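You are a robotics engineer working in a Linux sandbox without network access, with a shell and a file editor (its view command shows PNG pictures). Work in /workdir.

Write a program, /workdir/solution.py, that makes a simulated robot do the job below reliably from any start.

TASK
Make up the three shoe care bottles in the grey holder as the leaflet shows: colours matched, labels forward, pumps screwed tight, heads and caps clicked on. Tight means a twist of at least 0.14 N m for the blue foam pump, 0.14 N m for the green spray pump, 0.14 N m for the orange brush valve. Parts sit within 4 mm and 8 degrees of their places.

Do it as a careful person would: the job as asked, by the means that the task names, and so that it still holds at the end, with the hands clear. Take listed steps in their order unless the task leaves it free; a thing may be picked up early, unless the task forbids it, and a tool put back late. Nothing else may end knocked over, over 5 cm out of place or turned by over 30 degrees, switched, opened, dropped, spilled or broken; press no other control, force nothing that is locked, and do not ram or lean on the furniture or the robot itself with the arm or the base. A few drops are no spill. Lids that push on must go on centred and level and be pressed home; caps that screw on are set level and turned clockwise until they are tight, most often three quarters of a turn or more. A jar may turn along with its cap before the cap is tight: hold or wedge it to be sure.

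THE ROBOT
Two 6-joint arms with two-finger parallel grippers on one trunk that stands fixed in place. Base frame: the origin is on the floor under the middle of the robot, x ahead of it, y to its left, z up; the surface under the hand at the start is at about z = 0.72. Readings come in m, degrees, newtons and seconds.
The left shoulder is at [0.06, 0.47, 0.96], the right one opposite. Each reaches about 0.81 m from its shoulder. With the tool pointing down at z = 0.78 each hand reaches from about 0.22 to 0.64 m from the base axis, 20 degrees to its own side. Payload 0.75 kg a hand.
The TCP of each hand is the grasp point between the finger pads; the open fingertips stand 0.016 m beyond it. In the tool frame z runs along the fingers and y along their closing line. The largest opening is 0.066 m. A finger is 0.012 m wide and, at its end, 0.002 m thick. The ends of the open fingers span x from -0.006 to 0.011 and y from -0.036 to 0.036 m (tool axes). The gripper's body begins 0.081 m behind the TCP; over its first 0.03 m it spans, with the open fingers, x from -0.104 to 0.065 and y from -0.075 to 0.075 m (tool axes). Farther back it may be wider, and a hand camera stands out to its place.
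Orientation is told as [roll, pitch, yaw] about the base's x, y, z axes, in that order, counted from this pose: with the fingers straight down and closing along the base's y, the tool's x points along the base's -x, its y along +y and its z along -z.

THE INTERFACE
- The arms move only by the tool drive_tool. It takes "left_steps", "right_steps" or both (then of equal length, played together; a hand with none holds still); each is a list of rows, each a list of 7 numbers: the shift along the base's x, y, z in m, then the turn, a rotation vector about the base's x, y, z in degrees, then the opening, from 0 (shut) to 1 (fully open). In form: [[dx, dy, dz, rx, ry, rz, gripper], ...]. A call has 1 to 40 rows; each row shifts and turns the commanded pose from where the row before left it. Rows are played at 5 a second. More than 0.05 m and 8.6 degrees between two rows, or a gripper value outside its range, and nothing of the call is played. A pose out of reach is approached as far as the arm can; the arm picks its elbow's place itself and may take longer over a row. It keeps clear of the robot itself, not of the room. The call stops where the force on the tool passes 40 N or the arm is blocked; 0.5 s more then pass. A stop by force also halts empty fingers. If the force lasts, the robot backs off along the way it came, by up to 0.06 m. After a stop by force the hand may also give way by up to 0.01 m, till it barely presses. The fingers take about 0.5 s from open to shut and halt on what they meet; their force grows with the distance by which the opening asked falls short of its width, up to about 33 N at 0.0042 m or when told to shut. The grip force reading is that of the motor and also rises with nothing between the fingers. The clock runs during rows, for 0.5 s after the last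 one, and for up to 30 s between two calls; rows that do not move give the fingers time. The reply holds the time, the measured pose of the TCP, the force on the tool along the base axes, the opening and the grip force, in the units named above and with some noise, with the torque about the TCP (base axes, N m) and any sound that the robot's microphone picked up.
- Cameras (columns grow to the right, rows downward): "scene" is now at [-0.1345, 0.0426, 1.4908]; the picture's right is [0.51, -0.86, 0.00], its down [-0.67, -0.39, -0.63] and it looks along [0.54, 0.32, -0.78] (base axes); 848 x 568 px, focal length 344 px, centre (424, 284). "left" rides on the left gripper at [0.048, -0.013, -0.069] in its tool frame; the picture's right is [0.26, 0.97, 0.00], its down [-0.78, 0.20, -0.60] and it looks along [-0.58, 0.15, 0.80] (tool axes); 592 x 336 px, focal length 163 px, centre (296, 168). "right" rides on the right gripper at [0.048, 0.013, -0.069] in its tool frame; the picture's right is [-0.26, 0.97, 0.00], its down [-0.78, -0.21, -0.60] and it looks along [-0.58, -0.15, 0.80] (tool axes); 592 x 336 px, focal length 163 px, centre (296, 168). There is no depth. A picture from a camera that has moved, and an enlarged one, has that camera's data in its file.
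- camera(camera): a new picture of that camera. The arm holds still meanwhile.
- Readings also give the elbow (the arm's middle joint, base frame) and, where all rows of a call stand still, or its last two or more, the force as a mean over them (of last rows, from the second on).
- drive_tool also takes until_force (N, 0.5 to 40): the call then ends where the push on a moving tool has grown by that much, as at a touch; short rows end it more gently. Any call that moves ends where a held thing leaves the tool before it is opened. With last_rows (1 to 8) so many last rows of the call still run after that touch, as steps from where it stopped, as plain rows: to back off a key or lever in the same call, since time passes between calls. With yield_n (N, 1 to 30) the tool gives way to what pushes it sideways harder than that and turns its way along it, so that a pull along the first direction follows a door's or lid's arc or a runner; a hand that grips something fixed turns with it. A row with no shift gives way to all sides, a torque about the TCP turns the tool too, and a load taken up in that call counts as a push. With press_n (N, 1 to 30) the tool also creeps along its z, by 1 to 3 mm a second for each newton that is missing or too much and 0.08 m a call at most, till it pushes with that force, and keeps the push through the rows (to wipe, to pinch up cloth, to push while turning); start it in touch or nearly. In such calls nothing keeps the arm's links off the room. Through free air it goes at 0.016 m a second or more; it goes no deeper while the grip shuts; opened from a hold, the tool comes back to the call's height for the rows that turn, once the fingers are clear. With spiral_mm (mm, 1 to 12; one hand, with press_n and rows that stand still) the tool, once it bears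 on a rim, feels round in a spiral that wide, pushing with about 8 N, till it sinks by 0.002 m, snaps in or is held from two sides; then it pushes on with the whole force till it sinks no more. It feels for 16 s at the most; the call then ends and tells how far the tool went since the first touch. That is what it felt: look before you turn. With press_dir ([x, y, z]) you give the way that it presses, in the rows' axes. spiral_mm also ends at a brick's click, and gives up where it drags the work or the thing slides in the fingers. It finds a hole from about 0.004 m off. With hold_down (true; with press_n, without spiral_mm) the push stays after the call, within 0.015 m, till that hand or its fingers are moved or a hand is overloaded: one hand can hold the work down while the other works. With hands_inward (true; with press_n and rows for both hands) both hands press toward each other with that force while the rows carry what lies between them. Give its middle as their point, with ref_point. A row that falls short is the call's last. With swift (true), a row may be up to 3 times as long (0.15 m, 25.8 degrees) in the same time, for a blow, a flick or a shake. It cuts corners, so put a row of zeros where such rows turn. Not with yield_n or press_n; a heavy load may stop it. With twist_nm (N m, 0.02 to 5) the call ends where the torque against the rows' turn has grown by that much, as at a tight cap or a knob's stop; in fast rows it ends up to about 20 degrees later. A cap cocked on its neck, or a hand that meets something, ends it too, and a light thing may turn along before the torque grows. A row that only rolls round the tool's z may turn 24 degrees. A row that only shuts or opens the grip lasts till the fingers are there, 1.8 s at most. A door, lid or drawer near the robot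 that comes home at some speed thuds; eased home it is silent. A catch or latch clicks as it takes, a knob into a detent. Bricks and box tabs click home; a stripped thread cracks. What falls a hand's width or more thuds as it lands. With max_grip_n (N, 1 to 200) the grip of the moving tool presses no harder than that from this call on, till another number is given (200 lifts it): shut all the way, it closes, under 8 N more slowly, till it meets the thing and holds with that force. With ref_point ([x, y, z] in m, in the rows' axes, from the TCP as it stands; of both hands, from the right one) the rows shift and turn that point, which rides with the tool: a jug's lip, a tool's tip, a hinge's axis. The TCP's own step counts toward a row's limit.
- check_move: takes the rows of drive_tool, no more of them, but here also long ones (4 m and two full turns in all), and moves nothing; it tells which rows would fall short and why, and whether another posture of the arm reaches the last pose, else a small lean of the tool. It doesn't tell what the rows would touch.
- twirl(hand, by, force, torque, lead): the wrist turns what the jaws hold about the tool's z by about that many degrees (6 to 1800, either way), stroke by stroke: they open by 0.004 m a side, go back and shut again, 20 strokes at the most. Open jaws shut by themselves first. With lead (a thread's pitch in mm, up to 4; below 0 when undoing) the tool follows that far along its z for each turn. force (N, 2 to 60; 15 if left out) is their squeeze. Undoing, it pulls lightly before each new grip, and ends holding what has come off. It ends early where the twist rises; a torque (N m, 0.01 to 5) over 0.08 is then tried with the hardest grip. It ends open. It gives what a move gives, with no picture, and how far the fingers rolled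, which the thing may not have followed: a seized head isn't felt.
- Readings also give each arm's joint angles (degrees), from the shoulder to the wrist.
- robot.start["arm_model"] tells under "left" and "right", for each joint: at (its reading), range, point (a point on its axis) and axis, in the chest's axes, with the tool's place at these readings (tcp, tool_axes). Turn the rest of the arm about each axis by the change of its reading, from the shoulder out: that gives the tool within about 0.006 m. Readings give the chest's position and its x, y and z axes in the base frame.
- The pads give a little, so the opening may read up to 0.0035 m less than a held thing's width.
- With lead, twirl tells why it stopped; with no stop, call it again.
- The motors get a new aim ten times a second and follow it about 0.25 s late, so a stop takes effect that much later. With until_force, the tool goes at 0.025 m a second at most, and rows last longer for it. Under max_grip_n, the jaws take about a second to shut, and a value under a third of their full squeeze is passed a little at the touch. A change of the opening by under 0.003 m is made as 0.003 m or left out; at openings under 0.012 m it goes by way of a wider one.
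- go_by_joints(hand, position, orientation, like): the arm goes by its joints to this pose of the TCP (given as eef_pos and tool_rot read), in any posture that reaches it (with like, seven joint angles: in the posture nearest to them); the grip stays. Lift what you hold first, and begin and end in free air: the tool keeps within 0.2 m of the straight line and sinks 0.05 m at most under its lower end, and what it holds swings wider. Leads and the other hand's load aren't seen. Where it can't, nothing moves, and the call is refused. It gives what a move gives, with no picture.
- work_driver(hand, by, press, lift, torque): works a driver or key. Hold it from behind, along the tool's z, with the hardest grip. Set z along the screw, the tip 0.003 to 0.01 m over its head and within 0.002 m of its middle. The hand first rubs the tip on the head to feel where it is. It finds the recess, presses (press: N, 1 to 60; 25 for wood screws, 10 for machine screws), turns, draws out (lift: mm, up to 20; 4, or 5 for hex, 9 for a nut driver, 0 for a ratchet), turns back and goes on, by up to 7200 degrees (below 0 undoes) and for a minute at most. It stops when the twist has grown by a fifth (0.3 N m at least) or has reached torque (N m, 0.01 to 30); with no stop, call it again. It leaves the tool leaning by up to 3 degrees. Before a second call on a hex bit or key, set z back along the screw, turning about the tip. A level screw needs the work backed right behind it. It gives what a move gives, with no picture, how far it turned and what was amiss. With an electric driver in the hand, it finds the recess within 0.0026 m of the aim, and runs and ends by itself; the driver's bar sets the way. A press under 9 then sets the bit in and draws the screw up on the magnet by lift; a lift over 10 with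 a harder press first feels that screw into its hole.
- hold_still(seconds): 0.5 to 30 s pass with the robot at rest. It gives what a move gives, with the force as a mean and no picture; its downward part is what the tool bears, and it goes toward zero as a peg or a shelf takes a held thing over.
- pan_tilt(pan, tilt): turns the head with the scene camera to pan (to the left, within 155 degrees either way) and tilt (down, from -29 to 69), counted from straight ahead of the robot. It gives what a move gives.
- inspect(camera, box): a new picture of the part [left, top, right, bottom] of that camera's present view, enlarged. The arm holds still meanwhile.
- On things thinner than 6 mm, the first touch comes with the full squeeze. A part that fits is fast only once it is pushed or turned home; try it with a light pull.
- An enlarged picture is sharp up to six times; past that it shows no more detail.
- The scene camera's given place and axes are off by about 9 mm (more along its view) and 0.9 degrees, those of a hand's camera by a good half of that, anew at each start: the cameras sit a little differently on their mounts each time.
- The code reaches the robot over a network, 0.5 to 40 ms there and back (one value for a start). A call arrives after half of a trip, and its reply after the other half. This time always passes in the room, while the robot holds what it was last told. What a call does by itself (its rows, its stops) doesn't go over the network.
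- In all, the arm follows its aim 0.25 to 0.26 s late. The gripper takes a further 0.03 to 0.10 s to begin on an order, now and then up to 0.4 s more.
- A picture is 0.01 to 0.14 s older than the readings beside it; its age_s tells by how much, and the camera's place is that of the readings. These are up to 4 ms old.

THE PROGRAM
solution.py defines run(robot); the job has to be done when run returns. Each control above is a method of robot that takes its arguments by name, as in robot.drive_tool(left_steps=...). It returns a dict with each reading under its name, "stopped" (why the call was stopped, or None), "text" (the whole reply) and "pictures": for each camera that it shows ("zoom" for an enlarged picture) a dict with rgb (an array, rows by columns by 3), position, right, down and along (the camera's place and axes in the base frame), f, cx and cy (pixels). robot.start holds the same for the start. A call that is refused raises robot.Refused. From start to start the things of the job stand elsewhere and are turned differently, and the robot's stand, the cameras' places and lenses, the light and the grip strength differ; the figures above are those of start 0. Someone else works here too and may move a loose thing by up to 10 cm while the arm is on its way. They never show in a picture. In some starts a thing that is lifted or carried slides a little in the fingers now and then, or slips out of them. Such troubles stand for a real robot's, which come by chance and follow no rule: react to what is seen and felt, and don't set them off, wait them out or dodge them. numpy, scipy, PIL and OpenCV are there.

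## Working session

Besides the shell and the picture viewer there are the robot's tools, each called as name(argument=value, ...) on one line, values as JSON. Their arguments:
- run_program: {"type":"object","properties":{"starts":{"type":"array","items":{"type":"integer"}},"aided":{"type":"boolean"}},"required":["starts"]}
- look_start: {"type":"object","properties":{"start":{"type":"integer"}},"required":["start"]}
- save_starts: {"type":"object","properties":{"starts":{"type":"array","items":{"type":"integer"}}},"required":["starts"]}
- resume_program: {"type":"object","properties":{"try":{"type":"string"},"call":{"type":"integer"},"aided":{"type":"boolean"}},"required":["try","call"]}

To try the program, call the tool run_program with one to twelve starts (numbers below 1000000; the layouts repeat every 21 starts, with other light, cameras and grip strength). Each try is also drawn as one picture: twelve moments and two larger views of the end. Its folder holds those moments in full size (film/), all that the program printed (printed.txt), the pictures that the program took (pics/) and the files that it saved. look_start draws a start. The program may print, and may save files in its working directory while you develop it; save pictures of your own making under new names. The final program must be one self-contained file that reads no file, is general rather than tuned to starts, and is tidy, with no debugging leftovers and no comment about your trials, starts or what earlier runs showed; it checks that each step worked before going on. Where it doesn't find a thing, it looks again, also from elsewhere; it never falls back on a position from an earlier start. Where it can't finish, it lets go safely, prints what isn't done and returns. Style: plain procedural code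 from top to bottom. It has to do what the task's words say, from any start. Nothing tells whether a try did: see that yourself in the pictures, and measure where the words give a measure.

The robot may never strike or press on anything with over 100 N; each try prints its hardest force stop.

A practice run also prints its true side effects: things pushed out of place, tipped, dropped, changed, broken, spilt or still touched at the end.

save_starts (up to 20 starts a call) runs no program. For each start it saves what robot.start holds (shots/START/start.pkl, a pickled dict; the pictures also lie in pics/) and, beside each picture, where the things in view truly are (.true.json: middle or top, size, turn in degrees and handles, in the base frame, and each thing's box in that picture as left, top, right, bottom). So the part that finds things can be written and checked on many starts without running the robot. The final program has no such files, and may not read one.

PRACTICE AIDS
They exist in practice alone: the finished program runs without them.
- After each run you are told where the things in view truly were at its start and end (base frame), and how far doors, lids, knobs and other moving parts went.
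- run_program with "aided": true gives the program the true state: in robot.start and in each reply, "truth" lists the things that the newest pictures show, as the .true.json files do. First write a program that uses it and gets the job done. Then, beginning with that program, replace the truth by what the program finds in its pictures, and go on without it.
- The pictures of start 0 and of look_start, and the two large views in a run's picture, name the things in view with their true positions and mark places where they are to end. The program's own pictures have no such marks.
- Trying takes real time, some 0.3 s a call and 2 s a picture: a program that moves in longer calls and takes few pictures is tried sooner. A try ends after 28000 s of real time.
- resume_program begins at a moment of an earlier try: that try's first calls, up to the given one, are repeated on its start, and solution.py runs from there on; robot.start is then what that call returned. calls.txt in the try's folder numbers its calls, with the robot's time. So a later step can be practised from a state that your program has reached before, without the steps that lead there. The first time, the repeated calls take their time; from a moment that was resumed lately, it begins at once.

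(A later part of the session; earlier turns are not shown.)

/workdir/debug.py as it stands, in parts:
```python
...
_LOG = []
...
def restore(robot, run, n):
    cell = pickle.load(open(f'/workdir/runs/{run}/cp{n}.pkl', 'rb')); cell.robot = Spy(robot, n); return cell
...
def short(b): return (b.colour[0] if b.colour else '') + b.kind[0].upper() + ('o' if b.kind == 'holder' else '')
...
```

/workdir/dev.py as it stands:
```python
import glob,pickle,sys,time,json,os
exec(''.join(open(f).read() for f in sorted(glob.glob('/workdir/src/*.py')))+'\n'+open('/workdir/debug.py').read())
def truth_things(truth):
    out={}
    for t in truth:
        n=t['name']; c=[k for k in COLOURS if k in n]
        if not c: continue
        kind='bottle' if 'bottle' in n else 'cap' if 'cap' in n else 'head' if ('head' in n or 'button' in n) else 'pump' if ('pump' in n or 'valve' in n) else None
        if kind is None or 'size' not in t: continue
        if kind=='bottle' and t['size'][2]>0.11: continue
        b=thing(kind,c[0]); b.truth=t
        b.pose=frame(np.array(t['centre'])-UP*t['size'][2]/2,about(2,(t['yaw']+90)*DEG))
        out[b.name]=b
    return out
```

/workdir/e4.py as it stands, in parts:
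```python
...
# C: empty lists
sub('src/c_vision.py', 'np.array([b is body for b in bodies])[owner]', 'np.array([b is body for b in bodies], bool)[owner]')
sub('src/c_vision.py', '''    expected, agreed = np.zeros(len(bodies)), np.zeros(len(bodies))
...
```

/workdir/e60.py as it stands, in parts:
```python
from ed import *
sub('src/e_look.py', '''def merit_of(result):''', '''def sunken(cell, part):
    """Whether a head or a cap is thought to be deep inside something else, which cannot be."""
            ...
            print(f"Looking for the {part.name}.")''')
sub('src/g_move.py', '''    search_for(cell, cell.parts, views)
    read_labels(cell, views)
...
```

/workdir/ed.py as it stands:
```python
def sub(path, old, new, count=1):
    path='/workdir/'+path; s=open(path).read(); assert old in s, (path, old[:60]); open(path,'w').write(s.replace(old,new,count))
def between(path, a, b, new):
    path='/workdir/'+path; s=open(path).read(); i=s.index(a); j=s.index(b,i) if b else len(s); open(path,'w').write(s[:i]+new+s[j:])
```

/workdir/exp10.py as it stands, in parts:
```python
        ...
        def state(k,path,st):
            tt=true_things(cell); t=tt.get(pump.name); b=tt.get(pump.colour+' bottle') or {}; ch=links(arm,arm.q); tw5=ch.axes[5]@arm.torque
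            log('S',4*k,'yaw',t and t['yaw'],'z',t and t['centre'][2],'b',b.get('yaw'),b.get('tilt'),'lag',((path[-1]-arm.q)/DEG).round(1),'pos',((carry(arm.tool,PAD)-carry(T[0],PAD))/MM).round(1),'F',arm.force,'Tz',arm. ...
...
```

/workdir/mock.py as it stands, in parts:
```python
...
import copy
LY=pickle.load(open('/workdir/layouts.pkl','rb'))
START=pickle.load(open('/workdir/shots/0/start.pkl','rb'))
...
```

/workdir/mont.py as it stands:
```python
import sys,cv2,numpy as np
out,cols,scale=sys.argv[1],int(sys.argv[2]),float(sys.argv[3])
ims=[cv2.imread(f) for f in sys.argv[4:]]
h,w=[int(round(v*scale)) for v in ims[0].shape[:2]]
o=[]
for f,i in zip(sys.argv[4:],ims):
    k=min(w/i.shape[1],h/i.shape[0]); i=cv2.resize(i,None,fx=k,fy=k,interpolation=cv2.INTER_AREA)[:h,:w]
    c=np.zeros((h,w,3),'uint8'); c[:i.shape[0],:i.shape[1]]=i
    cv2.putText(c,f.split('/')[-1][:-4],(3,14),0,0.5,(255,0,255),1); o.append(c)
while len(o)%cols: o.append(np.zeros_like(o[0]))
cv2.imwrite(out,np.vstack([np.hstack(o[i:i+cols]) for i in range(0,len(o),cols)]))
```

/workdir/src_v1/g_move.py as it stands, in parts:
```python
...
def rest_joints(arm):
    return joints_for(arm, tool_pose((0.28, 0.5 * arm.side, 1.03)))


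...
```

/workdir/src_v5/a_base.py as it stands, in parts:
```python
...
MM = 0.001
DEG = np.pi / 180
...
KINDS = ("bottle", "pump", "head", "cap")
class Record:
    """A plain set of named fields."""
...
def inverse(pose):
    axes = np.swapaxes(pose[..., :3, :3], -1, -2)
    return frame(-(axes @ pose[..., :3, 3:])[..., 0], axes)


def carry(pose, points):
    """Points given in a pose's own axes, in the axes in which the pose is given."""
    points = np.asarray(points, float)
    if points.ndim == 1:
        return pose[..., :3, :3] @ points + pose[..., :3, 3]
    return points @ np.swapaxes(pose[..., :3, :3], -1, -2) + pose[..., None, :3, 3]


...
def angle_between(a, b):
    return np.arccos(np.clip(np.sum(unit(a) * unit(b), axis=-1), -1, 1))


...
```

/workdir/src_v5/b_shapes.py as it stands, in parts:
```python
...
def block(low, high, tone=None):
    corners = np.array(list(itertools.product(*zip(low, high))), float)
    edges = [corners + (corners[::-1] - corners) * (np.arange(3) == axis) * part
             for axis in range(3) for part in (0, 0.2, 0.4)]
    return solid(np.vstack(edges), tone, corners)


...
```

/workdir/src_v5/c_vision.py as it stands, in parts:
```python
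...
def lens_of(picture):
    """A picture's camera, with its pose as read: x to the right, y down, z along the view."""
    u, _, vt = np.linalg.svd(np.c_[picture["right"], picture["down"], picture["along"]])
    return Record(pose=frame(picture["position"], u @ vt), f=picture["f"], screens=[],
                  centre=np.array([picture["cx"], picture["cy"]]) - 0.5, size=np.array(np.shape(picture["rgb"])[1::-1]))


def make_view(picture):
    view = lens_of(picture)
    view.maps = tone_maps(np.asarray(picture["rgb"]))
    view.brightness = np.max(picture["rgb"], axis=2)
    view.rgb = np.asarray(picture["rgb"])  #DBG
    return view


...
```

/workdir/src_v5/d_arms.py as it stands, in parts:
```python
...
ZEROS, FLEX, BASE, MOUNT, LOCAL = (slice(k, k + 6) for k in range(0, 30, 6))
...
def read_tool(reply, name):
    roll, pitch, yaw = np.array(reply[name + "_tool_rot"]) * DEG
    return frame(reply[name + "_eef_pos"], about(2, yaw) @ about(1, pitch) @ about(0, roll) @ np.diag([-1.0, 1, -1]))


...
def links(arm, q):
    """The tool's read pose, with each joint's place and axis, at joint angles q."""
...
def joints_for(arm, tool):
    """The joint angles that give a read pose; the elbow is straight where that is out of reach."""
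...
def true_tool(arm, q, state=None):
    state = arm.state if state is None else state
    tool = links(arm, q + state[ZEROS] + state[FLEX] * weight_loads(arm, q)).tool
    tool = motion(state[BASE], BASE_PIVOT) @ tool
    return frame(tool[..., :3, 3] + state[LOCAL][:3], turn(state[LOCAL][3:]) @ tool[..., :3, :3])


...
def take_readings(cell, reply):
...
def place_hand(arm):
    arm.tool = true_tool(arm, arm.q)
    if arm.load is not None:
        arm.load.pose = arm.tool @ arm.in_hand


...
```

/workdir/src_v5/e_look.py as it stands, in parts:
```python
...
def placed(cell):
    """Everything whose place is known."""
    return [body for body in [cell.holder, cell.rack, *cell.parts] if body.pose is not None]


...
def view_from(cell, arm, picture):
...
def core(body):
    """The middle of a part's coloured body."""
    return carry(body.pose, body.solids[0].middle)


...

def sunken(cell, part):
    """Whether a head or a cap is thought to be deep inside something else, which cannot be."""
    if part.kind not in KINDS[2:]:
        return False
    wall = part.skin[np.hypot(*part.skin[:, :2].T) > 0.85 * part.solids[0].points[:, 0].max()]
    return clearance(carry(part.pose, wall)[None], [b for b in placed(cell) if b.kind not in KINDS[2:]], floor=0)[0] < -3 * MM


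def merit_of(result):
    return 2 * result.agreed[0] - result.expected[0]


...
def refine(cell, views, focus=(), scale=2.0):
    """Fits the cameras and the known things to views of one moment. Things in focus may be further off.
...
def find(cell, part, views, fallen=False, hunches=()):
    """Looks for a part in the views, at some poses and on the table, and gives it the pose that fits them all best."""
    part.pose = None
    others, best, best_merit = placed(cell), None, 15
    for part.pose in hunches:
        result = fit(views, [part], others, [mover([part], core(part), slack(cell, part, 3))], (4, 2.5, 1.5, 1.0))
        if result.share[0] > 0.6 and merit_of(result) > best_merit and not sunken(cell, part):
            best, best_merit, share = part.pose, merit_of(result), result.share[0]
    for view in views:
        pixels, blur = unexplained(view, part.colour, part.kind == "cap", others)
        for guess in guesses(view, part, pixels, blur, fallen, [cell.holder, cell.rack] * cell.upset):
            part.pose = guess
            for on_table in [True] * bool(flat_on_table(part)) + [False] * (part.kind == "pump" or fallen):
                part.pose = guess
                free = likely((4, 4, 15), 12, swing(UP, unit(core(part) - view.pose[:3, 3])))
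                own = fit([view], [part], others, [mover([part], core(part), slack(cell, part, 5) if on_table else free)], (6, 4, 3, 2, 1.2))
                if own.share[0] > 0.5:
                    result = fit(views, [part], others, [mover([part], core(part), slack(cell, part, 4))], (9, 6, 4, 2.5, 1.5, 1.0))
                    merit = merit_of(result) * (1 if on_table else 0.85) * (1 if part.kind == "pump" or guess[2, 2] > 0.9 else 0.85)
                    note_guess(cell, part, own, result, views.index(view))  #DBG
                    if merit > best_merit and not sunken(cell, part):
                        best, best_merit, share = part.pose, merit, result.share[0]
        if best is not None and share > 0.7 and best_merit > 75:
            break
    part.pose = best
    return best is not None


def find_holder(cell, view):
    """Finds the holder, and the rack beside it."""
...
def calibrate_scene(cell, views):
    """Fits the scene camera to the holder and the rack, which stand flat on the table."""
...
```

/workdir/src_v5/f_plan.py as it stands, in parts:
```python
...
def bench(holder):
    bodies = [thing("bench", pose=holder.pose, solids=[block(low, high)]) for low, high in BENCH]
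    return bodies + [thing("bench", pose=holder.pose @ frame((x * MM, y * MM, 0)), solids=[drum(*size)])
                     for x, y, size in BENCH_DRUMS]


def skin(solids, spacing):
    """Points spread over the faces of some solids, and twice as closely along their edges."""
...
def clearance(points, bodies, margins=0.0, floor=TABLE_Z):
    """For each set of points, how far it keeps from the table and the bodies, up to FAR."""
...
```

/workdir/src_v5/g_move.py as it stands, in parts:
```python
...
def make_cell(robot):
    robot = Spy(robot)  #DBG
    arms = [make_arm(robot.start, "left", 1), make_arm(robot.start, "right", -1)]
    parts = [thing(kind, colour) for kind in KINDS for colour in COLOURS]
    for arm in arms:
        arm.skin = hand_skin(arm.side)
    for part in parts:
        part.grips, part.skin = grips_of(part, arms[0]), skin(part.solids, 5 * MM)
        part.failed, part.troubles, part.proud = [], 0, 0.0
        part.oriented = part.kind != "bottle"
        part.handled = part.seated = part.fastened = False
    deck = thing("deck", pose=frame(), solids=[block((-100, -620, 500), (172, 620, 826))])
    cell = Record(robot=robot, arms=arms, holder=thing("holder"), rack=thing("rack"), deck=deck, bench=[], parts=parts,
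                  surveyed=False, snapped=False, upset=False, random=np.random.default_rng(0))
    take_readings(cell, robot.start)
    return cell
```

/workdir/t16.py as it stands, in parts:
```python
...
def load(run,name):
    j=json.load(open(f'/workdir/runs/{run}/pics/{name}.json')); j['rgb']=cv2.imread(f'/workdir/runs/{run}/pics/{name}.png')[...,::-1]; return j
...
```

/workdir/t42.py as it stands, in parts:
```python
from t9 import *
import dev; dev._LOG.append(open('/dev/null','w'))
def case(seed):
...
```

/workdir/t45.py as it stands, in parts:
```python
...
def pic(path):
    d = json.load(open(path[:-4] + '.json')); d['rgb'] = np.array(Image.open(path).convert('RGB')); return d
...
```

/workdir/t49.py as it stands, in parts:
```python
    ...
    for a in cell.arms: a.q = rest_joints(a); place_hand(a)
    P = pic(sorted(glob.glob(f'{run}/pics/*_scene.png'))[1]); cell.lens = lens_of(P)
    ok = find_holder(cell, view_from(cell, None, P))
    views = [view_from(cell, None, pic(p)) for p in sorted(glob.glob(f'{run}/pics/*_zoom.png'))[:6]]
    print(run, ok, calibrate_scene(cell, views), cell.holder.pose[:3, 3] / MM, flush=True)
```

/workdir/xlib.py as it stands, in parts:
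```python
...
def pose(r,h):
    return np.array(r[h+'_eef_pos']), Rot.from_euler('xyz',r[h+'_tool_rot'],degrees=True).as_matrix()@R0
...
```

```bash
cd /workdir && sed -n 1,200p runs/029_start41/log.txt | grep -v "      err" | cut -c1-250 | sed -n 1,150p
```

```text
  #1    7.2 l 24 [280.2 500.3 1028.2] w65.9 g 0.1 F [1.6 -0.4 0.4] T [0 -0.02 -0.02]  
  #2   10.3 r 13 [280.6 -500.3 1029.1] w65.9 g 0.1 F [1 -0.5 0.3] T [-0.04 0.03 -0.04]  
scene [901 317] [1081 318]
  guess blue bottle view 0 [415 196 763] [0 -0 1] own 0.98 all 270/274
  guess green bottle view 0 [308 105 764] [0 0 1] own 0.93 all 261/277
  guess orange bottle view 0 [381 77 764] [0 0 1] own 1.00 all 331/334
  guess blue cap view 0 [518 190 740] [-0 0 1] own 0.96 all 93/95
  guess green cap view 1 [362 -86 740] [0 0 1] own 1.00 all 70/70
  guess orange cap view 1 [323 -178 740] [0 0 1] own 1.00 all 135/135
  guess blue pump view 2 [364 -336 738] [-0.9 -0.43 0] own 0.79 all 220/296
  guess blue pump view 2 [366 -338 734] [-0.91 -0.42 0.02] own 0.83 all 221/290
  guess blue pump view 2 [357 -332 747] [-0.87 -0.03 0.48] own 0.52 all 106/200
  guess blue pump view 2 [366 -337 734] [-0.57 -0.65 -0.5] own 0.77 all 204/289
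  guess green pump view 1 [491 -107 738] [0.08 1 -0] own 0.98 all 131/139
  guess green pump view 1 [491 -107 738] [0.11 0.99 -0.02] own 0.96 all 134/137
  guess green pump view 1 [491 -107 738] [0.41 0.82 -0.4] own 0.88 all 111/117
  guess green pump view 1 [475 -100 757] [-0.78 0.28 0.56] own 0.51 all 51/111
  guess green pump view 1 [477 -103 757] [-0.2 0.91 0.37] own 0.61 all 148/226
  guess orange pump view 2 [298 -319 738] [0.66 0.75 0] own 0.91 all 213/233
  guess orange pump view 2 [294 -317 743] [0.66 0.75 0.01] own 0.91 all 210/235
  guess orange pump view 2 [289 -314 751] [0.41 0.84 0.35] own 0.67 all 146/211
  guess orange pump view 2 [292 -318 744] [0.79 0.47 -0.4] own 0.73 all 144/203
  guess orange pump view 2 [297 -308 742] [-0.65 -0.76 -0.02] own 0.53 all 90/171
  guess blue head view 2 [503 -309 729] [-0 -0 1] own 0.82 all 54/64
  guess blue head view 5 [503 -309 729] [-0 -0 1] own 0.83 all 54/64
  guess green head view 1 [393 -138 729] [-0 0 1] own 1.00 all 83/83
  guess orange head view 1 [375 18 726] [0 0 1] own 1.00 all 47/47
FIT 1 s[-0.5 -0.8 -0.5 0 -0 0] Ho:897/974 R:317/318 bB:269/272 gB:260/277 oB:329/333 bP:220/296 gP:130/139 oP:213/233 bH:54/64 gH:83/83 oH:47/47 bC:93/95 gC:70/70 oC:135/135 V s373/385 s901/939 s629/696 s329/337 s611/662 s274/317
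  #12   35.4 r 23 [330.2 -150.2 968.8] w65.9 g 0.1 F [0 -0.2 -0.7] T [0.04 -0.03 0.01]  
mount right [9.2 -0.3 -4.6 -0.1 0.2 0.1] [0.97]
mount right [9.2 -0.3 -4.6 -0.1 0.2 0.1] [0.97]
mount right [9.2 -0.3 -4.6 -0.1 0.2 0.1] [0.97]
mount right [9.2 -0.3 -4.6 -0.1 0.2 0.1] [0.97]
FIT 2 r[4.5 -10.4 1.5 -0.9 1.2 -1.1]  Ho:134/150 R:75/94 bB:10/26 gB:103/109 oB:94/95 bP:78/86 gP:10/16 oP:106/110 bH:8/8 gH:15/20 oH:11/11 gC:40/40 oC:39/41 V r723/806 oB[-0.2 0.4 -0 0 -0 -0.9] gP[-0.3 0 -0 0 -0 -1]
  #14   39.4 r 12 [380.4 -88.1 929.6] w65.9 g 0.0 F [1.1 -0.2 -0.3] T [0.04 0.01 -0.02]  
FIT 3 r[-0.2 -0.7 -0.6 -0 0.3 0.1]  Ho:315/349 R:55/58 bB:0/4 gB:90/101 oB:61/61 gP:32/35 gH:25/27 oH:11/13 bC:27/28 gC:52/52 V r668/728 gP[-0.5 0.1 -0 0 -0 -1.6]
  #17   45.1 r 23 [278.4 -507.1 1031.3] w65.9 g 0.1 F [0.4 0.8 0.4] T [-0.02 -0.02 0]  
  #18   50.4 l 24 [329 99.8 969.3] w65.9 g 0.0 F [0.2 0.9 -0.8] T [-0.01 -0.02 -0.03]  
mount left [-3.6 1.7 6.7 0 0.2 -0.1] [0.95]
mount left [-3.6 1.7 6.7 0 0.2 -0.2] [0.96]
mount left [-3.6 1.7 6.8 0 0.2 -0.2] [0.95]
mount left [-3.6 1.7 6.7 0 0.2 -0.1] [0.95]
FIT 4 l[6.1 -8.6 0.4 1.3 -1 0.6]  Ho:110/131 R:45/48 bB:57/90 gB:102/102 oB:69/85 bP:0/2 oP:13/15 gH:18/21 oH:9/9 bC:22/22 gC:45/45 oC:64/64 V l554/634
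  #20   54.4 l 12 [380.5 39.3 930.7] w65.9 g 0.0 F [1.9 -0.5 1.3] T [-0.03 0 -0.01]  
FIT 5 l[-2.1 -1.4 -0.1 0.1 0.4 -0.2]  Ho:318/346 R:20/21 oB:84/84 gP:2/4 oP:33/36 gH:18/19 oH:16/16 bC:69/70 gC:51/51 oC:52/52 V l663/699 oB[-0.5 -0.2 0 -0 -0 1] bC[0.9 0.2 -0 0 -0 0]
  #22   60.4 l 25 [285.8 495.3 1032.1] w65.9 g 0.1 F [0.8 -0.1 -0.2] T [0.04 -0.07 -0.06]  
FIT 6 s[-0.3 -0.6 -0.1 0 -0 0] Ho:890/963 R:316/317 bB:263/270 gB:255/274 oB:332/333 bP:221/293 gP:124/134 oP:208/233 bH:53/64 gH:72/72 oH:46/46 bC:93/95 gC:70/70 oC:131/131 V s371/386 s901/939 s619/688 s316/324 s600/648 s267/310 gP[0.6 -0 0 -0 0 2.6
label blue bottle [[66, 66], [0, 0], [0, 0], [0, 0]]
label green bottle [[70, 15], [0, 0], [0, 0], [70, 66]]
label orange bottle [[78, 0], [0, 0], [0, 0], [0, 0]]
  #29   69.0 l 31 [465 180.9 877.1] w65.9 g 0.0 F [1 0 -0.3] T [0.02 -0.01 0.02]  
FIT 7 l[1.2 1.1 -1.4 0.3 -0 0]  Ho:316/424 bB:133/133 gB:60/87 oB:216/232 bH:7/11 gH:49/64 oH:22/25 gC:104/104 oC:60/61 V l419/501 l548/640 bB[-0.4 0.7 -0 -0 0 -1] oB[-0.9 0.4 0 -0 -0 -0.3]
label orange bottle [[78, 0], [0, 0], [70, 0], [70, 65]]
CHECKPOINT 31 stock
PINCH green pump 6.0 None
PLAN green pump right cost 3.6 relay pinch w 4.4 lean 12 10 t 69.0
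  #32   85.0 l 31 [288.3 498.3 1033.7] w65.9 g 0.0 F [-0.9 0 -1.1] T [0 -0.04 -0.05]  
  #33   95.0 r 44 [496.5 -172.6 818.2] w24.6 g 0.2 F [-1.8 -1.4 0.4] T [-0.03 0 0.04]  
  #34   96.3 r 44 [497.1 -172.1 813.9] w24.6 g 0.1 F [2.8 1.5 -0.4] T [-0.04 0.01 0.04]  
FIT 8 r[1.7 0.9 1.7 0.5 -0.6 -0.1]  Ho:55/96 R:41/44 gP:14/37 bH:0/2 gH:37/37 gC:70/70 oC:63/63 V r280/349 gP[-0.6 0.1 0 -0 -0 -1.6]
  refit green pump -31 0.10 [0 0 0 0 0 0] -6 0.50 [-2.2 3.4 0 0 -0 0.4] 3 1.00 [-28.1 14.6 -0 -0 0 -4.9]
room 7.5 -3.8 opening 24.9
TROUBLE there is less room round the green pump than it seemed 
  #36  106.0 r 48 [242 -501.2 1055.8] w24.6 g 0.1 F [0.3 -0.2 -0.2] T [0.05 0.02 0]  
  #37  108.1 r 48 [279.6 -507.5 1027.4] w24.6 g 0.0 F [0.3 0.2 -0.2] T [0.01 -0.01 0.02]  
FIT 9 s[-0.2 -0.1 -0.1 0 -0 0] Ho:898/963 R:315/317 bB:266/270 gB:256/274 oB:330/332 bP:217/293 gP:21/62 oP:211/233 bH:53/64 gH:72/72 oH:46/46 bC:93/95 gC:70/70 oC:131/131 V s371/385 s867/918 s607/678 s319/324 s571/627 s244/290 bB[0.4 -0.7 0 0 0 1] o
  refit green pump -52 0.08 [0 0 0 0 0 0] 9 0.64 [-8.3 3.3 -0.1 0 -0 5.4] 98 0.93 [27.9 -14.5 0 0 -0 5.1]
CHECKPOINT 43 stock
PINCH green pump 5.8 None
PLAN green pump right cost 4.2 relay pinch w 4.4 lean 35 26 t 108.1
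  #44  127.0 r 52 [462.2 -135.3 936.8] w18.6 g 0.1 F [-3 -2.2 -0.8] T [-0.03 0.02 0.04]  
  #45  129.9 r 52 [514.4 -167.7 808.2] w18.6 g 0.1 F [-2.5 -0.5 0.2] T [0.03 0 -0.04]  
FIT 10 r[0.1 0.1 -0.9 -0.4 0.2 0]  Ho:106/138 R:39/41 gB:21/22 oB:9/9 gP:15/20 gH:23/23 oH:20/20 gC:59/59 oC:24/24 V r316/356 gB[-0.7 -0.4 0 0 -0 -0.9] gP[0.3 -0 -0 -0 -0 1]
room 7.6 6.3 opening 18.9
  #47  132.4 r  9 [500 -169.4 764.1] w18.6 g 0.0 F [2.4 1.5 -0.6] T [0.02 0.02 0.01]  
FIT 11 r[-0.2 0.2 0.1 -0 -0 -0]  Ho:74/106 R:0/6 gP:19/55 bH:10/10 gH:26/27 oH:11/11 gC:64/64 oC:34/34 V r238/313 gP[0.2 -0 -0 0 -0 1.2] bH[0.8 0 -0 0 0 0]
  refit green pump -23 0.29 [0 0 0 0 0 0] -12 0.25 [-7 -10.5 -0 -0 0 -14.1] -28 0.27 [-7.1 -23.6 -0 0 0 -18.9]
  #49  135.2 r  9 [516.9 -167.7 805.3] w18.6 g 0.1 F [-1.3 -0.5 -0.1] T [0 -0.01 0.04]  
TROUBLE the green pump is not where it was 
  #50  144.3 r 52 [219.7 -489.9 1081.8] w18.6 g 0.1 F [1.2 0.8 0.7] T [0.02 -0.02 -0.04]  
  #51  147.2 r 52 [281.7 -507.5 1027.3] w18.6 g 0.1 F [-1.2 0.6 -0.7] T [-0.03 -0.05 -0.01]  
FIT 12 s[-0.2 -0.2 -0.1 0 -0 0] Ho:899/963 R:315/317 bB:267/270 gB:255/274 oB:331/332 bP:220/293 oP:210/233 bH:53/64 gH:73/73 oH:46/46 bC:93/95 gC:70/70 oC:131/131 V s372/385 s858/892 s610/678 s317/324 s565/602 s241/280 bH[-0.8 -0 -0 0 -0 0]
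  guess green pump view 1 [491 -107 738] [0.09 1 0] own 1.00 all 127/134
  guess green pump view 1 [491 -107 738] [0.09 1 -0.01] own 1.00 all 127/134
  guess green pump view 1 [492 -107 738] [0.42 0.81 -0.41] own 0.90 all 102/111
  guess green pump view 1 [476 -100 757] [-0.78 0.27 0.56] own 0.54 all 54/110
  guess green pump view 1 [477 -103 757] [-0.22 0.9 0.39] own 0.61 all 140/215
CHECKPOINT 57 stock
PINCH green pump 6.0 None
PLAN green pump right cost 3.6 relay pinch w 4.4 lean 17 13 t 147.2
  #58  166.4 r 35 [498 -179.4 813.8] w23.4 g 0.1 F [-1.3 0 -0.6] T [0.05 -0.04 -0.01]  
FIT 13 r[-0.2 -1.6 -0.3 0.1 -0 -0.1]  Ho:77/86 R:19/19 gP:5/35 gH:38/40 bC:20/26 gC:64/68 oC:38/43 V r261/317 gP[0.3 -0 -0 0 -0 1.4]
  refit green pump -29 0.09 [0 0 0 0 0 0] -7 0.48 [-2.7 5.4 0 -0 0 -2.1] -6 1.00 [-20.6 25.7 0 -0 0 -7.3]
room 7.4 -14.9 opening 23.4
TROUBLE there is less room round the green pump than it seemed 
  #60  175.5 r 50 [217.8 -499.8 1070.2] w23.4 g 0.0 F [0 -0.3 1] T [0.04 0.03 0.02]  
  #61  178.0 r 50 [281.2 -509.4 1026.3] w23.4 g 0.0 F [0.2 -1 -0.7] T [0.03 0 0.03]  
FIT 14 s[-0 -0.1 -0 0 -0 0] Ho:896/963 R:315/317 bB:267/270 gB:254/274 oB:330/331 bP:221/293 gP:9/20 oP:210/233 bH:53/64 gH:72/72 oH:46/46 bC:93/95 gC:70/70 oC:131/131 V s372/384 s862/902 s610/678 s316/324 s567/611 s240/280
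CHECKPOINT 67 stock
PINCH green pump -4.0 -4.0
PLAN green pump right cost 4.1 relay pinch w 4.4 lean 22 12 t 178.0
  #68  208.4 r 51 [460.7 -170.5 933.1] w23.4 g 0.1 F [-3.4 -2.5 -0.4] T [-0.01 0.05 -0.01]  
  #69  211.1 r 51 [478.6 -181.1 807.2] w23.4 g 0.1 F [0.5 0.7 0.5] T [0.03 0.03 -0.04]  
FIT 15 r[0.2 1.1 0.1 0.1 0 0]  Ho:44/71 R:42/43 gP:9/10 gH:38/38 gC:70/70 oC:60/60 V r263/292 gP[-0.4 0.1 0 -0 -0 -1.7]
room -0.7 -1.6 opening 23.4
  #71  213.7 r  9 [465.5 -162.2 766] w23.4 g 0.2 F [0.3 1.3 -0.7] T [0.01 0.01 0]  
FIT 16 r[-0.2 0.3 -0.3 0 0 0]  Ho:61/83 R:33/47 gP:5/5 gH:36/36 gC:70/70 oC:47/47 V r252/288 gP[-0.1 0.4 -0 -0 -0 -1.1]
room -0.7 -2.5 opening 23.4
  #73  215.2 r  4 [462.1 -163 764] w23.4 g 0.0 F [0.6 -0.2 -0.4] T [0.03 -0.02 -0.02]  
  #74  216.5 r  4 [463.2 -161.8 767.1] w23.4 g 0.1 F [1.6 1.7 -0.4] T [-0.03 0.04 0.02]  
    settled True 2 1.0
  #75  219.1 r  7 [458.4 -156.7 749.3] w23.4 g 0.0 F [-2.4 -1.3 1.1] T [-0.02 -0.05 -0.06] {'until_force': 22} 
  #76  220.5 r  4 [458.7 -156.4 749.3] w24.0 g 1.9 F [-1.3 -2.3 1.4] T [-0.07 0.1 0.13]  
  #77  221.8 r  4 [459.2 -156.4 749.2] w23.7 g 0.6 F [0.9 -1.4 1.7] T [-0.01 0.09 0.12]  
  #78  223.1 r  4 [459.1 -156.5 749.1] w23.7 g 0.2 F [0.4 -1.4 -2] T [-0.07 -0.02 0.03]  
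  #79  224.4 r  4 [459.1 -156.5 749.1] w23.4 g 0.0 F [0.6 -1.2 -0.8] T [-0.05 0.02 -0.02]  
  #80  225.8 r  4 [459.1 -156.5 749.1] w23.4 g 0.0 F [0.1 -1.1 -1.3] T [-0.06 -0.07 0.03]  
  #81  227.1 r  4 [459 -156.5 749.2] w23.4 g 0.1 F [-0.4 -1.1 -1.5] T [-0.06 -0.04 0]  
    settled True 6 3.2
at grip [1 -3.1 -0.5 0.2 -0 -0.2]
  #82  228.6 r  4 [458.7 -156.3 749.5] w0.0 g 22.8 F [-1.6 -1.1 -0.7] T [0.02 -0.03 0.04] {'max_grip_n': 200} 
  #83  231.3 r 11 [474.7 -183.9 805.3] w0.0 g 22.9 F [-0.3 -0.4 -1.2] T [0.01 -0.01 -0.04]  
FIT 17 r[-0.1 -0.2 0.2 -0 0 0] s[0 0.1 0 0 -0 -0] Ho:392/433 R:156/164 bP:8/11 gP:70/342 bH:35/42 gH:66/75 oH:10/10 gC:91/91 oC:60/60 V r205/331 s683/897 bP[0.1 -0.3 0 -0 -0 -1.3] gP[-1 -0.3 0.3 -1.3 0.1 -0.4]
  refit green pump -202 0.20 [0 0 0 0 0 0] -201 0.21 [0.2 -9.3 2 -3.5 0.3 0.1] 254 0.94 [2.5 -26 1.4 -38.1 3 11.7]
in hand [-21.4 -8.8 -6.7 5.2 -41.2 -7.5] 0.9411764705882353 342.0
  #86  243.7 r 55 [381.7 -411.7 825.5] w0.0 g 22.4 F [-0.4 -0.1 0.1] T [-0.01 0.05 0.03]  
  #87  247.2 r 55 [420.8 -451.6 747.3] w0.0 g 22.8 F [1.8 -1.4 -0.5] T [0.01 0.03 0.07]  
watch 214 [0.66 -103 40 0.53] [0.66 -90 32 0.43] own 117
  #88  254.5 l 32 [490 -69.5 1014.8] w65.9 g 0.0 F [-0.8 0.4 -0.3] T [-0.03 -0.02 0.02]  
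FIT 18 l[-0.2 -0.1 -0.1 0 -0 -0] r[1.8 -0.6 -0 -0.1 -0.1 0]  Ho:146/169 R:60/61 bP:8/9 gP:12/31 bH:5/7 gH:13/18 oH:7/7 gC:38/38 oC:19/19 V l308/359
FIT 19 l[0.4 0.1 -0.2 0 0 0.1] r[-1.3 -0.8 -0.6 0.6 0.5 0.6] s[0 0.1 0 -0 0 -0] R:145/145 bP:278/401 gP:110/435 oP:147/180 bH:127/147 V r220/388 l104/234 s483/686 bP[0 0 0 0 -0 1.2] gP[1.1 -1.9 -2.8 0.2 0.1 -0.9]
  refit green pump -215 0.25 [0 0 0 0 0 0] 214 0.74 [-0.9 0.5 -7.4 -12.3 -6.8 0.5] 227 0.74 [-2.4 1.4 -5.2 -14 -7.9 -0.2] 177 0.73 [-0.9 0.6 -7.3 -12.7 -7.1 0.4]
  #93  258.4 r  8 [424 -451.5 755.2] w0.0 g 22.5 F [-0.2 0.5 7] T [-0.86 -0.34 -0.23]  stopped in row 4 (right hand): the force on the tool passed its limit at 57 N (the readings are from after the stop); the commanded pose is now the measured one
FIT 20 l[0.1 -0.8 0.1 0.1 0 0.1] r[-1.7 0.2 1 -0.2 -0.3 -0.3] s[-0.1 0.1 -0 -0 -0 0] R:90/90 bP:238/382 gP:440/461 oP:154/227 bH:125/141 V r294/442 l190/210 s563/649 gP[1.2 -0.5 -2.1 0.2 0.2 0.5]
  #97  261.0 r 13 [422.5 -453.2 761.6] w0.0 g 22.4 F [-2 1.2 5.2] T [-0.82 -0.28 -0.31]  stopped in row 5 (right hand): the force on the tool passed its limit at 48 N (the readings are from after the stop); the commanded pose is now the measured one
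put down [2.6 -4.6 40.8] 5.1
  #98  262.3 r  4 [422 -453 761] w0.0 g 22.8 F [1.8 -1.8 -0.2] T [0.01 0.05 0.01]  
  #99  263.9 r  4 [421.8 -453.3 760.7] w22.1 g 0.1 F [0.8 0.3 -0.6] T [0.03 0.02 0.03]  
  #100  266.7 r 11 [405.6 -471.1 779.6] w22.1 g 0.2 F [2.5 -0.7 -1.9] T [0 0 -0.04]  stopped in row 8 (right hand): the arm was blocked (forearm on something outside); the commanded pose is now the measured one the right forearm leant on something, u
FIT 21 l[0.3 0.3 -0.2 -0.1 0 -0] r[-0.5 0.6 0.9 -0.1 0.1 -0.3] s[-0.1 -0.1 -0.1 0 -0 0] R:170/170 bP:324/391 gP:289/411 oP:232/289 bH:100/130 V r261/337 l211/317 s643/737 gP[2.2 -5.8 -0 0 0 4.5]
  #104  274.3 l 32 [291 499 1028.7] w65.9 g 0.0 F [1.3 0.2 -1] T [-0.02 -0.03 0.03]   hardest press of base, trunk or arm so far: 50 N
  #105  283.6 r 49 [229.4 -500.2 1063.2] w22.1 g 0.1 F [0.6 -0.2 0.8] T [0 -0.01 0.03]   hardest press of base, trunk or arm so far: 50 N
  #106  285.9 r 49 [278.9 -505.9 1027.3] w22.1 g 0.1 F [-0.3 0.3 -1.3] T [0 -0.03 0.04]   hardest press of base, trunk or arm so far: 50 N
FIT 22 s[0 -0.1 -0.1 0 -0 0] Ho:933/964 R:316/317 bB:267/270 gB:255/275 oB:332/333 bP:218/293 gP:243/300 oP:211/233 bH:54/64 gH:82/82 oH:46/46 bC:93/95 gC:70/70 oC:131/131 V s370/385 s880/893 s762/862 s317/324 s590/613 s332/396
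CHECKPOINT 112 stock
PLAN blue bottle left cost 0.2 final  w 42.0 lean 10 10 t 285.9
  #113  293.8 l 25 [405.6 192.1 848.7] w63.0 g 0.0 F [-0.1 0.1 -0.2] T [-0.02 -0.05 0.01]   hardest press of base, trunk or arm so far: 50 N
FIT 23 l[-1.7 -0.8 0.2 -0 -0.1 -0.1] s[-0 -0 -0 0 0 -0] Ho:238/253 bB:189/205 gB:107/112 oB:106/106 oH:20/20 bC:49/50 V l287/312 s422/434
room 20.0 20.0 opening 62.5
  #116  295.9 l  6 [408.4 192.7 834.2] w63.0 g 0.0 F [0.9 -0.9 -0.7] T [0.01 0 0.01]   hardest press of base, trunk or arm so far: 50 N
```

```bash
cd /workdir && grep -n "#100 " runs/029_start41/log.txt | cut -c150-500; cat t20.py; cat > t56.py <<'EOF'
from dev import *
import pickle
def moves(run):
    out=[]; f=open(f'runs/{run}/moves.pkl','rb')
    while True:
        try: out.append(pickle.load(f))
        except EOFError: return out
M={n:(k,r) for n,k,r in moves('029_start41')}
for n in (86,87,93,97,100):
    r=M[n][1]; print(n,r['right_eef_pos'],r['right_tool_rot'],r['right_joint angles'],r['right_elbow'])
start = pickle.load(open('shots/0/start.pkl', 'rb'))
cell=restore(Record(start=start,Refused=0),'029_start41',67); arm=cell.arms[1]
for n in (87,93,97,100):
    q=joints_for(arm,read_tool(M[n][1],'right')); ch=links(arm,q+arm.state[ZEROS]); print(n,(q/DEG).round(0),(ch.places[2:4]/MM).round(0).tolist(), true_tool(arm,q)[:3,2])
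print(cell.holder.pose[:3,3])
EOF
python3 t56.py; ls runs/029_start41/film | head -20
```

```text
on something outside); the commanded pose is now the measured one the right forearm leant on something, up to 50 N hardest press of base, trunk or arm so far: 50 N
exec(open('dev.py').read())
import pickle, re
def moves(run):
    out=[]
    with open(f'runs/{run}/moves.pkl','rb') as f:
        while True:
            try: out.append(pickle.load(f))
            except EOFError: break
    return out
if __name__=='__main__':
  for s in range(10):
    seen=set()
    for n,k,r in moves(f'025_start{s}'):
        if 'out of reach' in r['text']:
            l=[x for x in r['text'].splitlines() if 'out of reach' in x][0]
            name='left' if l.strip().startswith('left') else 'right'
            key=(name,tuple(np.round(np.array(r[name+'_eef_pos'])*100)))
            if key in seen: continue
            seen.add(key)
            print(s,n,name,len(k[name+'_steps']),r[name+'_eef_pos'],r[name+'_tool_rot'],r[name+'_joint angles'],re.sub('.*can: ','',l)[:110])
86 [0.3769, -0.4037, 0.8228] [17.0, 45.9, -44.5] [-10.9, 29.0, 0.0, 113.4, 40.6, 73.9, 16.2] [0.254, -0.5069, 1.193]
87 [0.4154, -0.4435, 0.7442] [17.2, 45.8, -44.4] [-15.1, 46.1, 0.0, 99.5, 38.3, 72.9, 11.9] [0.309, -0.5371, 1.1248]
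93 [0.4188, -0.4424, 0.7524] [19.7, 53.8, -43.2] [-16.5, 49.9, 0.0, 94.7, 40.5, 81.6, 13.0] [0.3169, -0.5459, 1.1082]
97 [0.4182, -0.444, 0.7578] [21.4, 55.9, -41.4] [-17.1, 50.5, 0.0, 93.6, 40.8, 84.4, 12.8] [0.317, -0.5489, 1.105]
100 [0.4014, -0.4618, 0.7758] [16.1, 60.0, -42.9] [-18.9, 49.5, 0.0, 93.0, 36.3, 90.8, 15.1] [0.312, -0.5562, 1.1101]
87 [-15 46 100 38 73 12] [[308.0, -539.0, 1126.0], [472.0, -585.0, 879.0]] [-0.29 0.69 -0.66]
93 [-17 50 95 40 82 13] [[316.0, -548.0, 1109.0], [483.0, -600.0, 865.0]] [-0.33 0.77 -0.55]
97 [-17 50 94 41 84 13] [[316.0, -551.0, 1106.0], [485.0, -605.0, 864.0]] [-0.34 0.79 -0.52]
100 [-19 49 93 36 91 15] [[311.0, -559.0, 1110.0], [485.0, -620.0, 874.0]] [-0.42 0.77 -0.47]
[0.47 -0.03 0.72]
00_0s.png
01_50s.png
02_144s.png
03_258s.png
04_428s.png
05_613s.png
06_935s.png
07_1291s.png
08_1587s.png
09_1859s.png
10_2306s.png
11_2660s.png
```

```bash
cd /workdir && python3 mont.py v/a.png 1 1 runs/029_start41/fit017.jpg runs/029_start41/fit018.jpg runs/029_start41/fit020.jpg; python3 -c "
import cv2; print(cv2.imread('/workdir/v/a.png').shape)"
```

```text
(1704, 1696, 3)
```

View /workdir/runs/029_start41/film/03_258s.png

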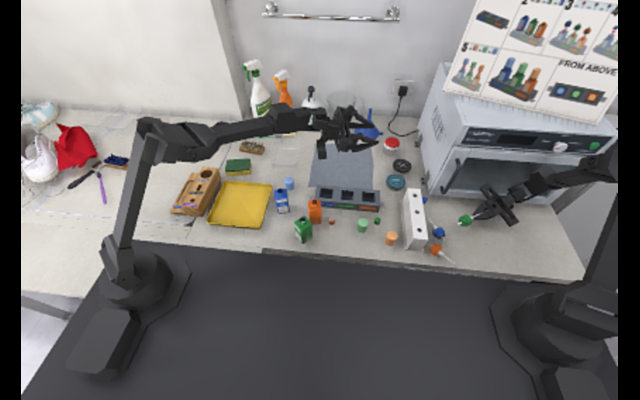

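```bash
cd /workdir && python3 -c "
import cv2,numpy as np
a=cv2.imread('runs/029_start41/fit006.jpg'); print(a.shape)
b=a[0:568,848:1696]; c=a[568:,848:1696]
h=[cv2.imread(f'runs/029_start41/fit0{k:02d}.jpg')[:336,:592] for k in (8,10,11,16)]
top=np.hstack([b,c]); bot=np.hstack([cv2.resize(x,(848,481)) for x in h[:2]]); bot2=np.hstack([cv2.resize(x,(848,481)) for x in h[2:]])
cv2.imwrite('v/a.png',np.vstack([top,bot,bot2]))"
```

```text
(1136, 2544, 3)
```

View /workdir/v/a.png

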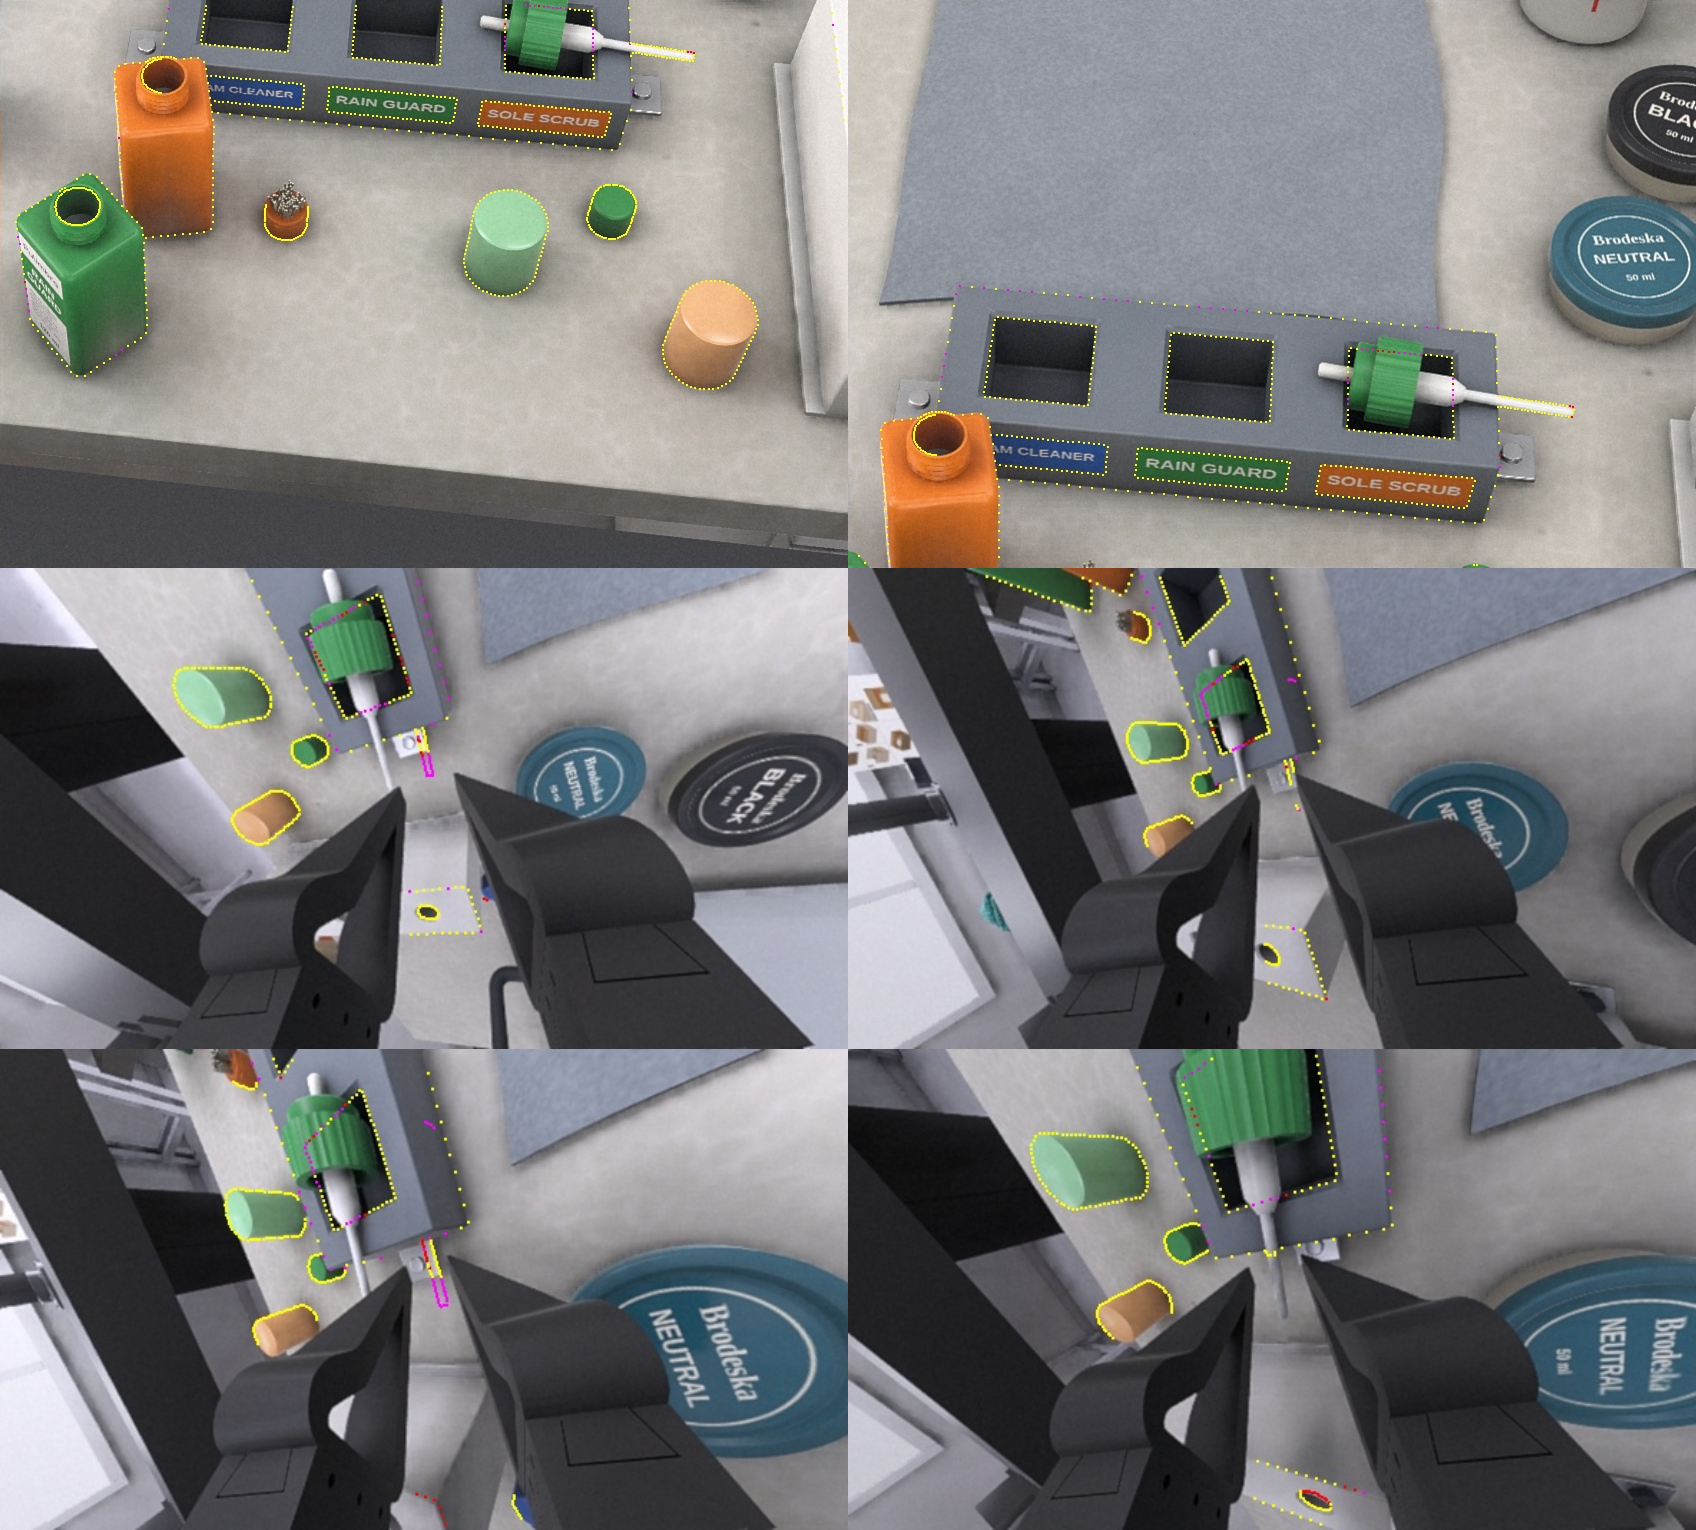

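```bash
cd /workdir && cat > e62.py <<'EOF'
from ed import *
between('src/e_look.py', 'def sunken(cell, part):', 'def merit_of', '''def sunken(cell, part):
    """Whether a part is thought to be deep inside something else, which cannot be."""
    wall = part.skin[np.hypot(*part.skin[:, :2].T) > 0.85 * part.solids[0].points[:, 0].max()]
    others = [Record(pose=cell.holder.pose, solids=cell.holder.walls), cell.rack]
    others += [other for other in placed(cell) if other.kind in KINDS[:2] and other is not part]
    return clearance(carry(part.pose, wall)[None], others, floor=0)[0] < -(3 if part.kind in KINDS[2:] else 5) * MM


''')
sub('src/g_move.py', '''    take_readings(cell, robot.start)
    return cell''', '''    cell.holder.walls = [block((x - 7, -115, 0), (x + 7, 115, 39)) for x in (-29, 29)]
    cell.holder.walls += [block((-36, low, 0), (36, high, 39)) for low, high in ((-115, -97), (-53, -22), (22, 53), (97, 115))]
    take_readings(cell, robot.start)
    return cell''')
sub('src/e_look.py', '''[cell.holder, cell.rack] * cell.upset):''', '''[cell.holder, cell.rack][:2 if cell.upset else part.kind == "pump"]):''')
sub('src/c_vision.py', '''view.brightness = np.max(picture["rgb"], axis=2)''', '''view.brightness = np.max(picture["rgb"], axis=2).astype(np.float32)''')
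EOF
python3 e62.py; cat t45.py | head -20; cat > t57.py <<'EOF'
from t45 import *
start = pickle.load(open('shots/0/start.pkl', 'rb')); LY = pickle.load(open('layouts.pkl', 'rb'))
import dev; dev._LOG.append(open('/dev/null', 'w'))
for run in sys.argv[1:]:
    s = int(run.split('start')[1]); lay = s % 21
    cell = make_cell(Record(start=start, Refused=0)); cell.draw = False
    for a in cell.arms: a.q = rest_joints(a); place_hand(a)
    P = pic(sorted(glob.glob(f'{run}/pics/*_scene.png'))[1]); cell.lens = lens_of(P)
    ok = find_holder(cell, view_from(cell, None, P))
    views = [view_from(cell, None, pic(p)) for p in sorted(glob.glob(f'{run}/pics/*_zoom.png'))[:6]]
    if not calibrate_scene(cell, views): print(run, 'no scene'); continue
    cell.bench = bench(cell.holder) + [cell.deck]; t = time.time()
    for part in sorted(cell.parts, key=lambda part: ("bottle", "cap", "pump", "head").index(part.kind)): find(cell, part, views)
    refine(cell, views); out = []
    for p in cell.parts:
        if p.pose is None: out.append(f'{short(p)} none'); continue
        mine = carry(inverse(cell.holder.pose), core(p))
        if lay in LY if isinstance(LY, dict) else lay < len(LY):
            H, ps = LY[lay]; e = mine - (carry(ps[p.name], p.solids[0].middle) - H); ang = angle_between(p.pose[:3, 2], ps[p.name][:3, 2]) / DEG
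            if np.linalg.norm(e) > 4 * MM or ang > 8: out.append(f'{short(p)}{(e / MM).round(0)} {ang:.0f}deg {p.share:.2f}/{p.expected:.0f}')
        elif p.kind == 'pump': out.append(f'{short(p)}={(mine / MM).round(0)}{p.pose[:3, 2]} {p.share:.2f}/{p.expected:.0f}')
        if sunken(cell, p): out.append(short(p) + ' SUNKEN')
    print(run[5:], 'lay', lay, '%.0fs' % (time.time() - t), *out, flush=True)
EOF
export OMP_NUM_THREADS=1; (python3 t57.py runs/025_start* runs/026_start* > a.out 2>&1 &); python3 t57.py runs/028_start* runs/029_start* > b.out 2>&1; sleep 20; cat a.out b.out
```

```text
from dev import *
import glob, json, sys
from PIL import Image
def pic(path):
    d = json.load(open(path[:-4] + '.json')); d['rgb'] = np.array(Image.open(path).convert('RGB')); return d
if __name__ == '__main__':
    for run in sys.argv[1:]:
        cp = sorted(glob.glob(f'runs/{run}/cp*.pkl'), key=lambda p: int(p.split('cp')[-1][:-4]))[0]
        cell = pickle.load(open(cp, 'rb'))
        for arm in cell.arms:
            print(run, arm.name, 'state mount', tw(arm.state[MOUNT]))
            for p in sorted(glob.glob(f'runs/{run}/pics/*_{arm.name}.png'))[:4]:
                view = make_view(pic(p))
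                fingers = thing("fingers", pose=frame(), solids=finger_shape(0.066))
                lens = Record(**{**vars(view), "pose": arm.mount, "screens": []})
                camera = mover([lens], arm.mount[:3, 3], np.diag(CALIBRATION_SIGMA[MOUNT] ** 2))
                camera.twist = -search([lens], [fingers], [], camera.spread, camera.pivot, 4.0); s0 = camera.twist
                r = fit([lens], [fingers], [], [camera], (4, 3, 2, 1.5, 1.0, 0.7))
                print('   ', p.split('/')[-1], tw(s0), tw(camera.twist), '%d/%d' % (r.agreed[0], r.expected[0]))
Still running in the background as job /tmp/bash_jobs.1000/cd2ad6cd2e01 (pid 11110).
```

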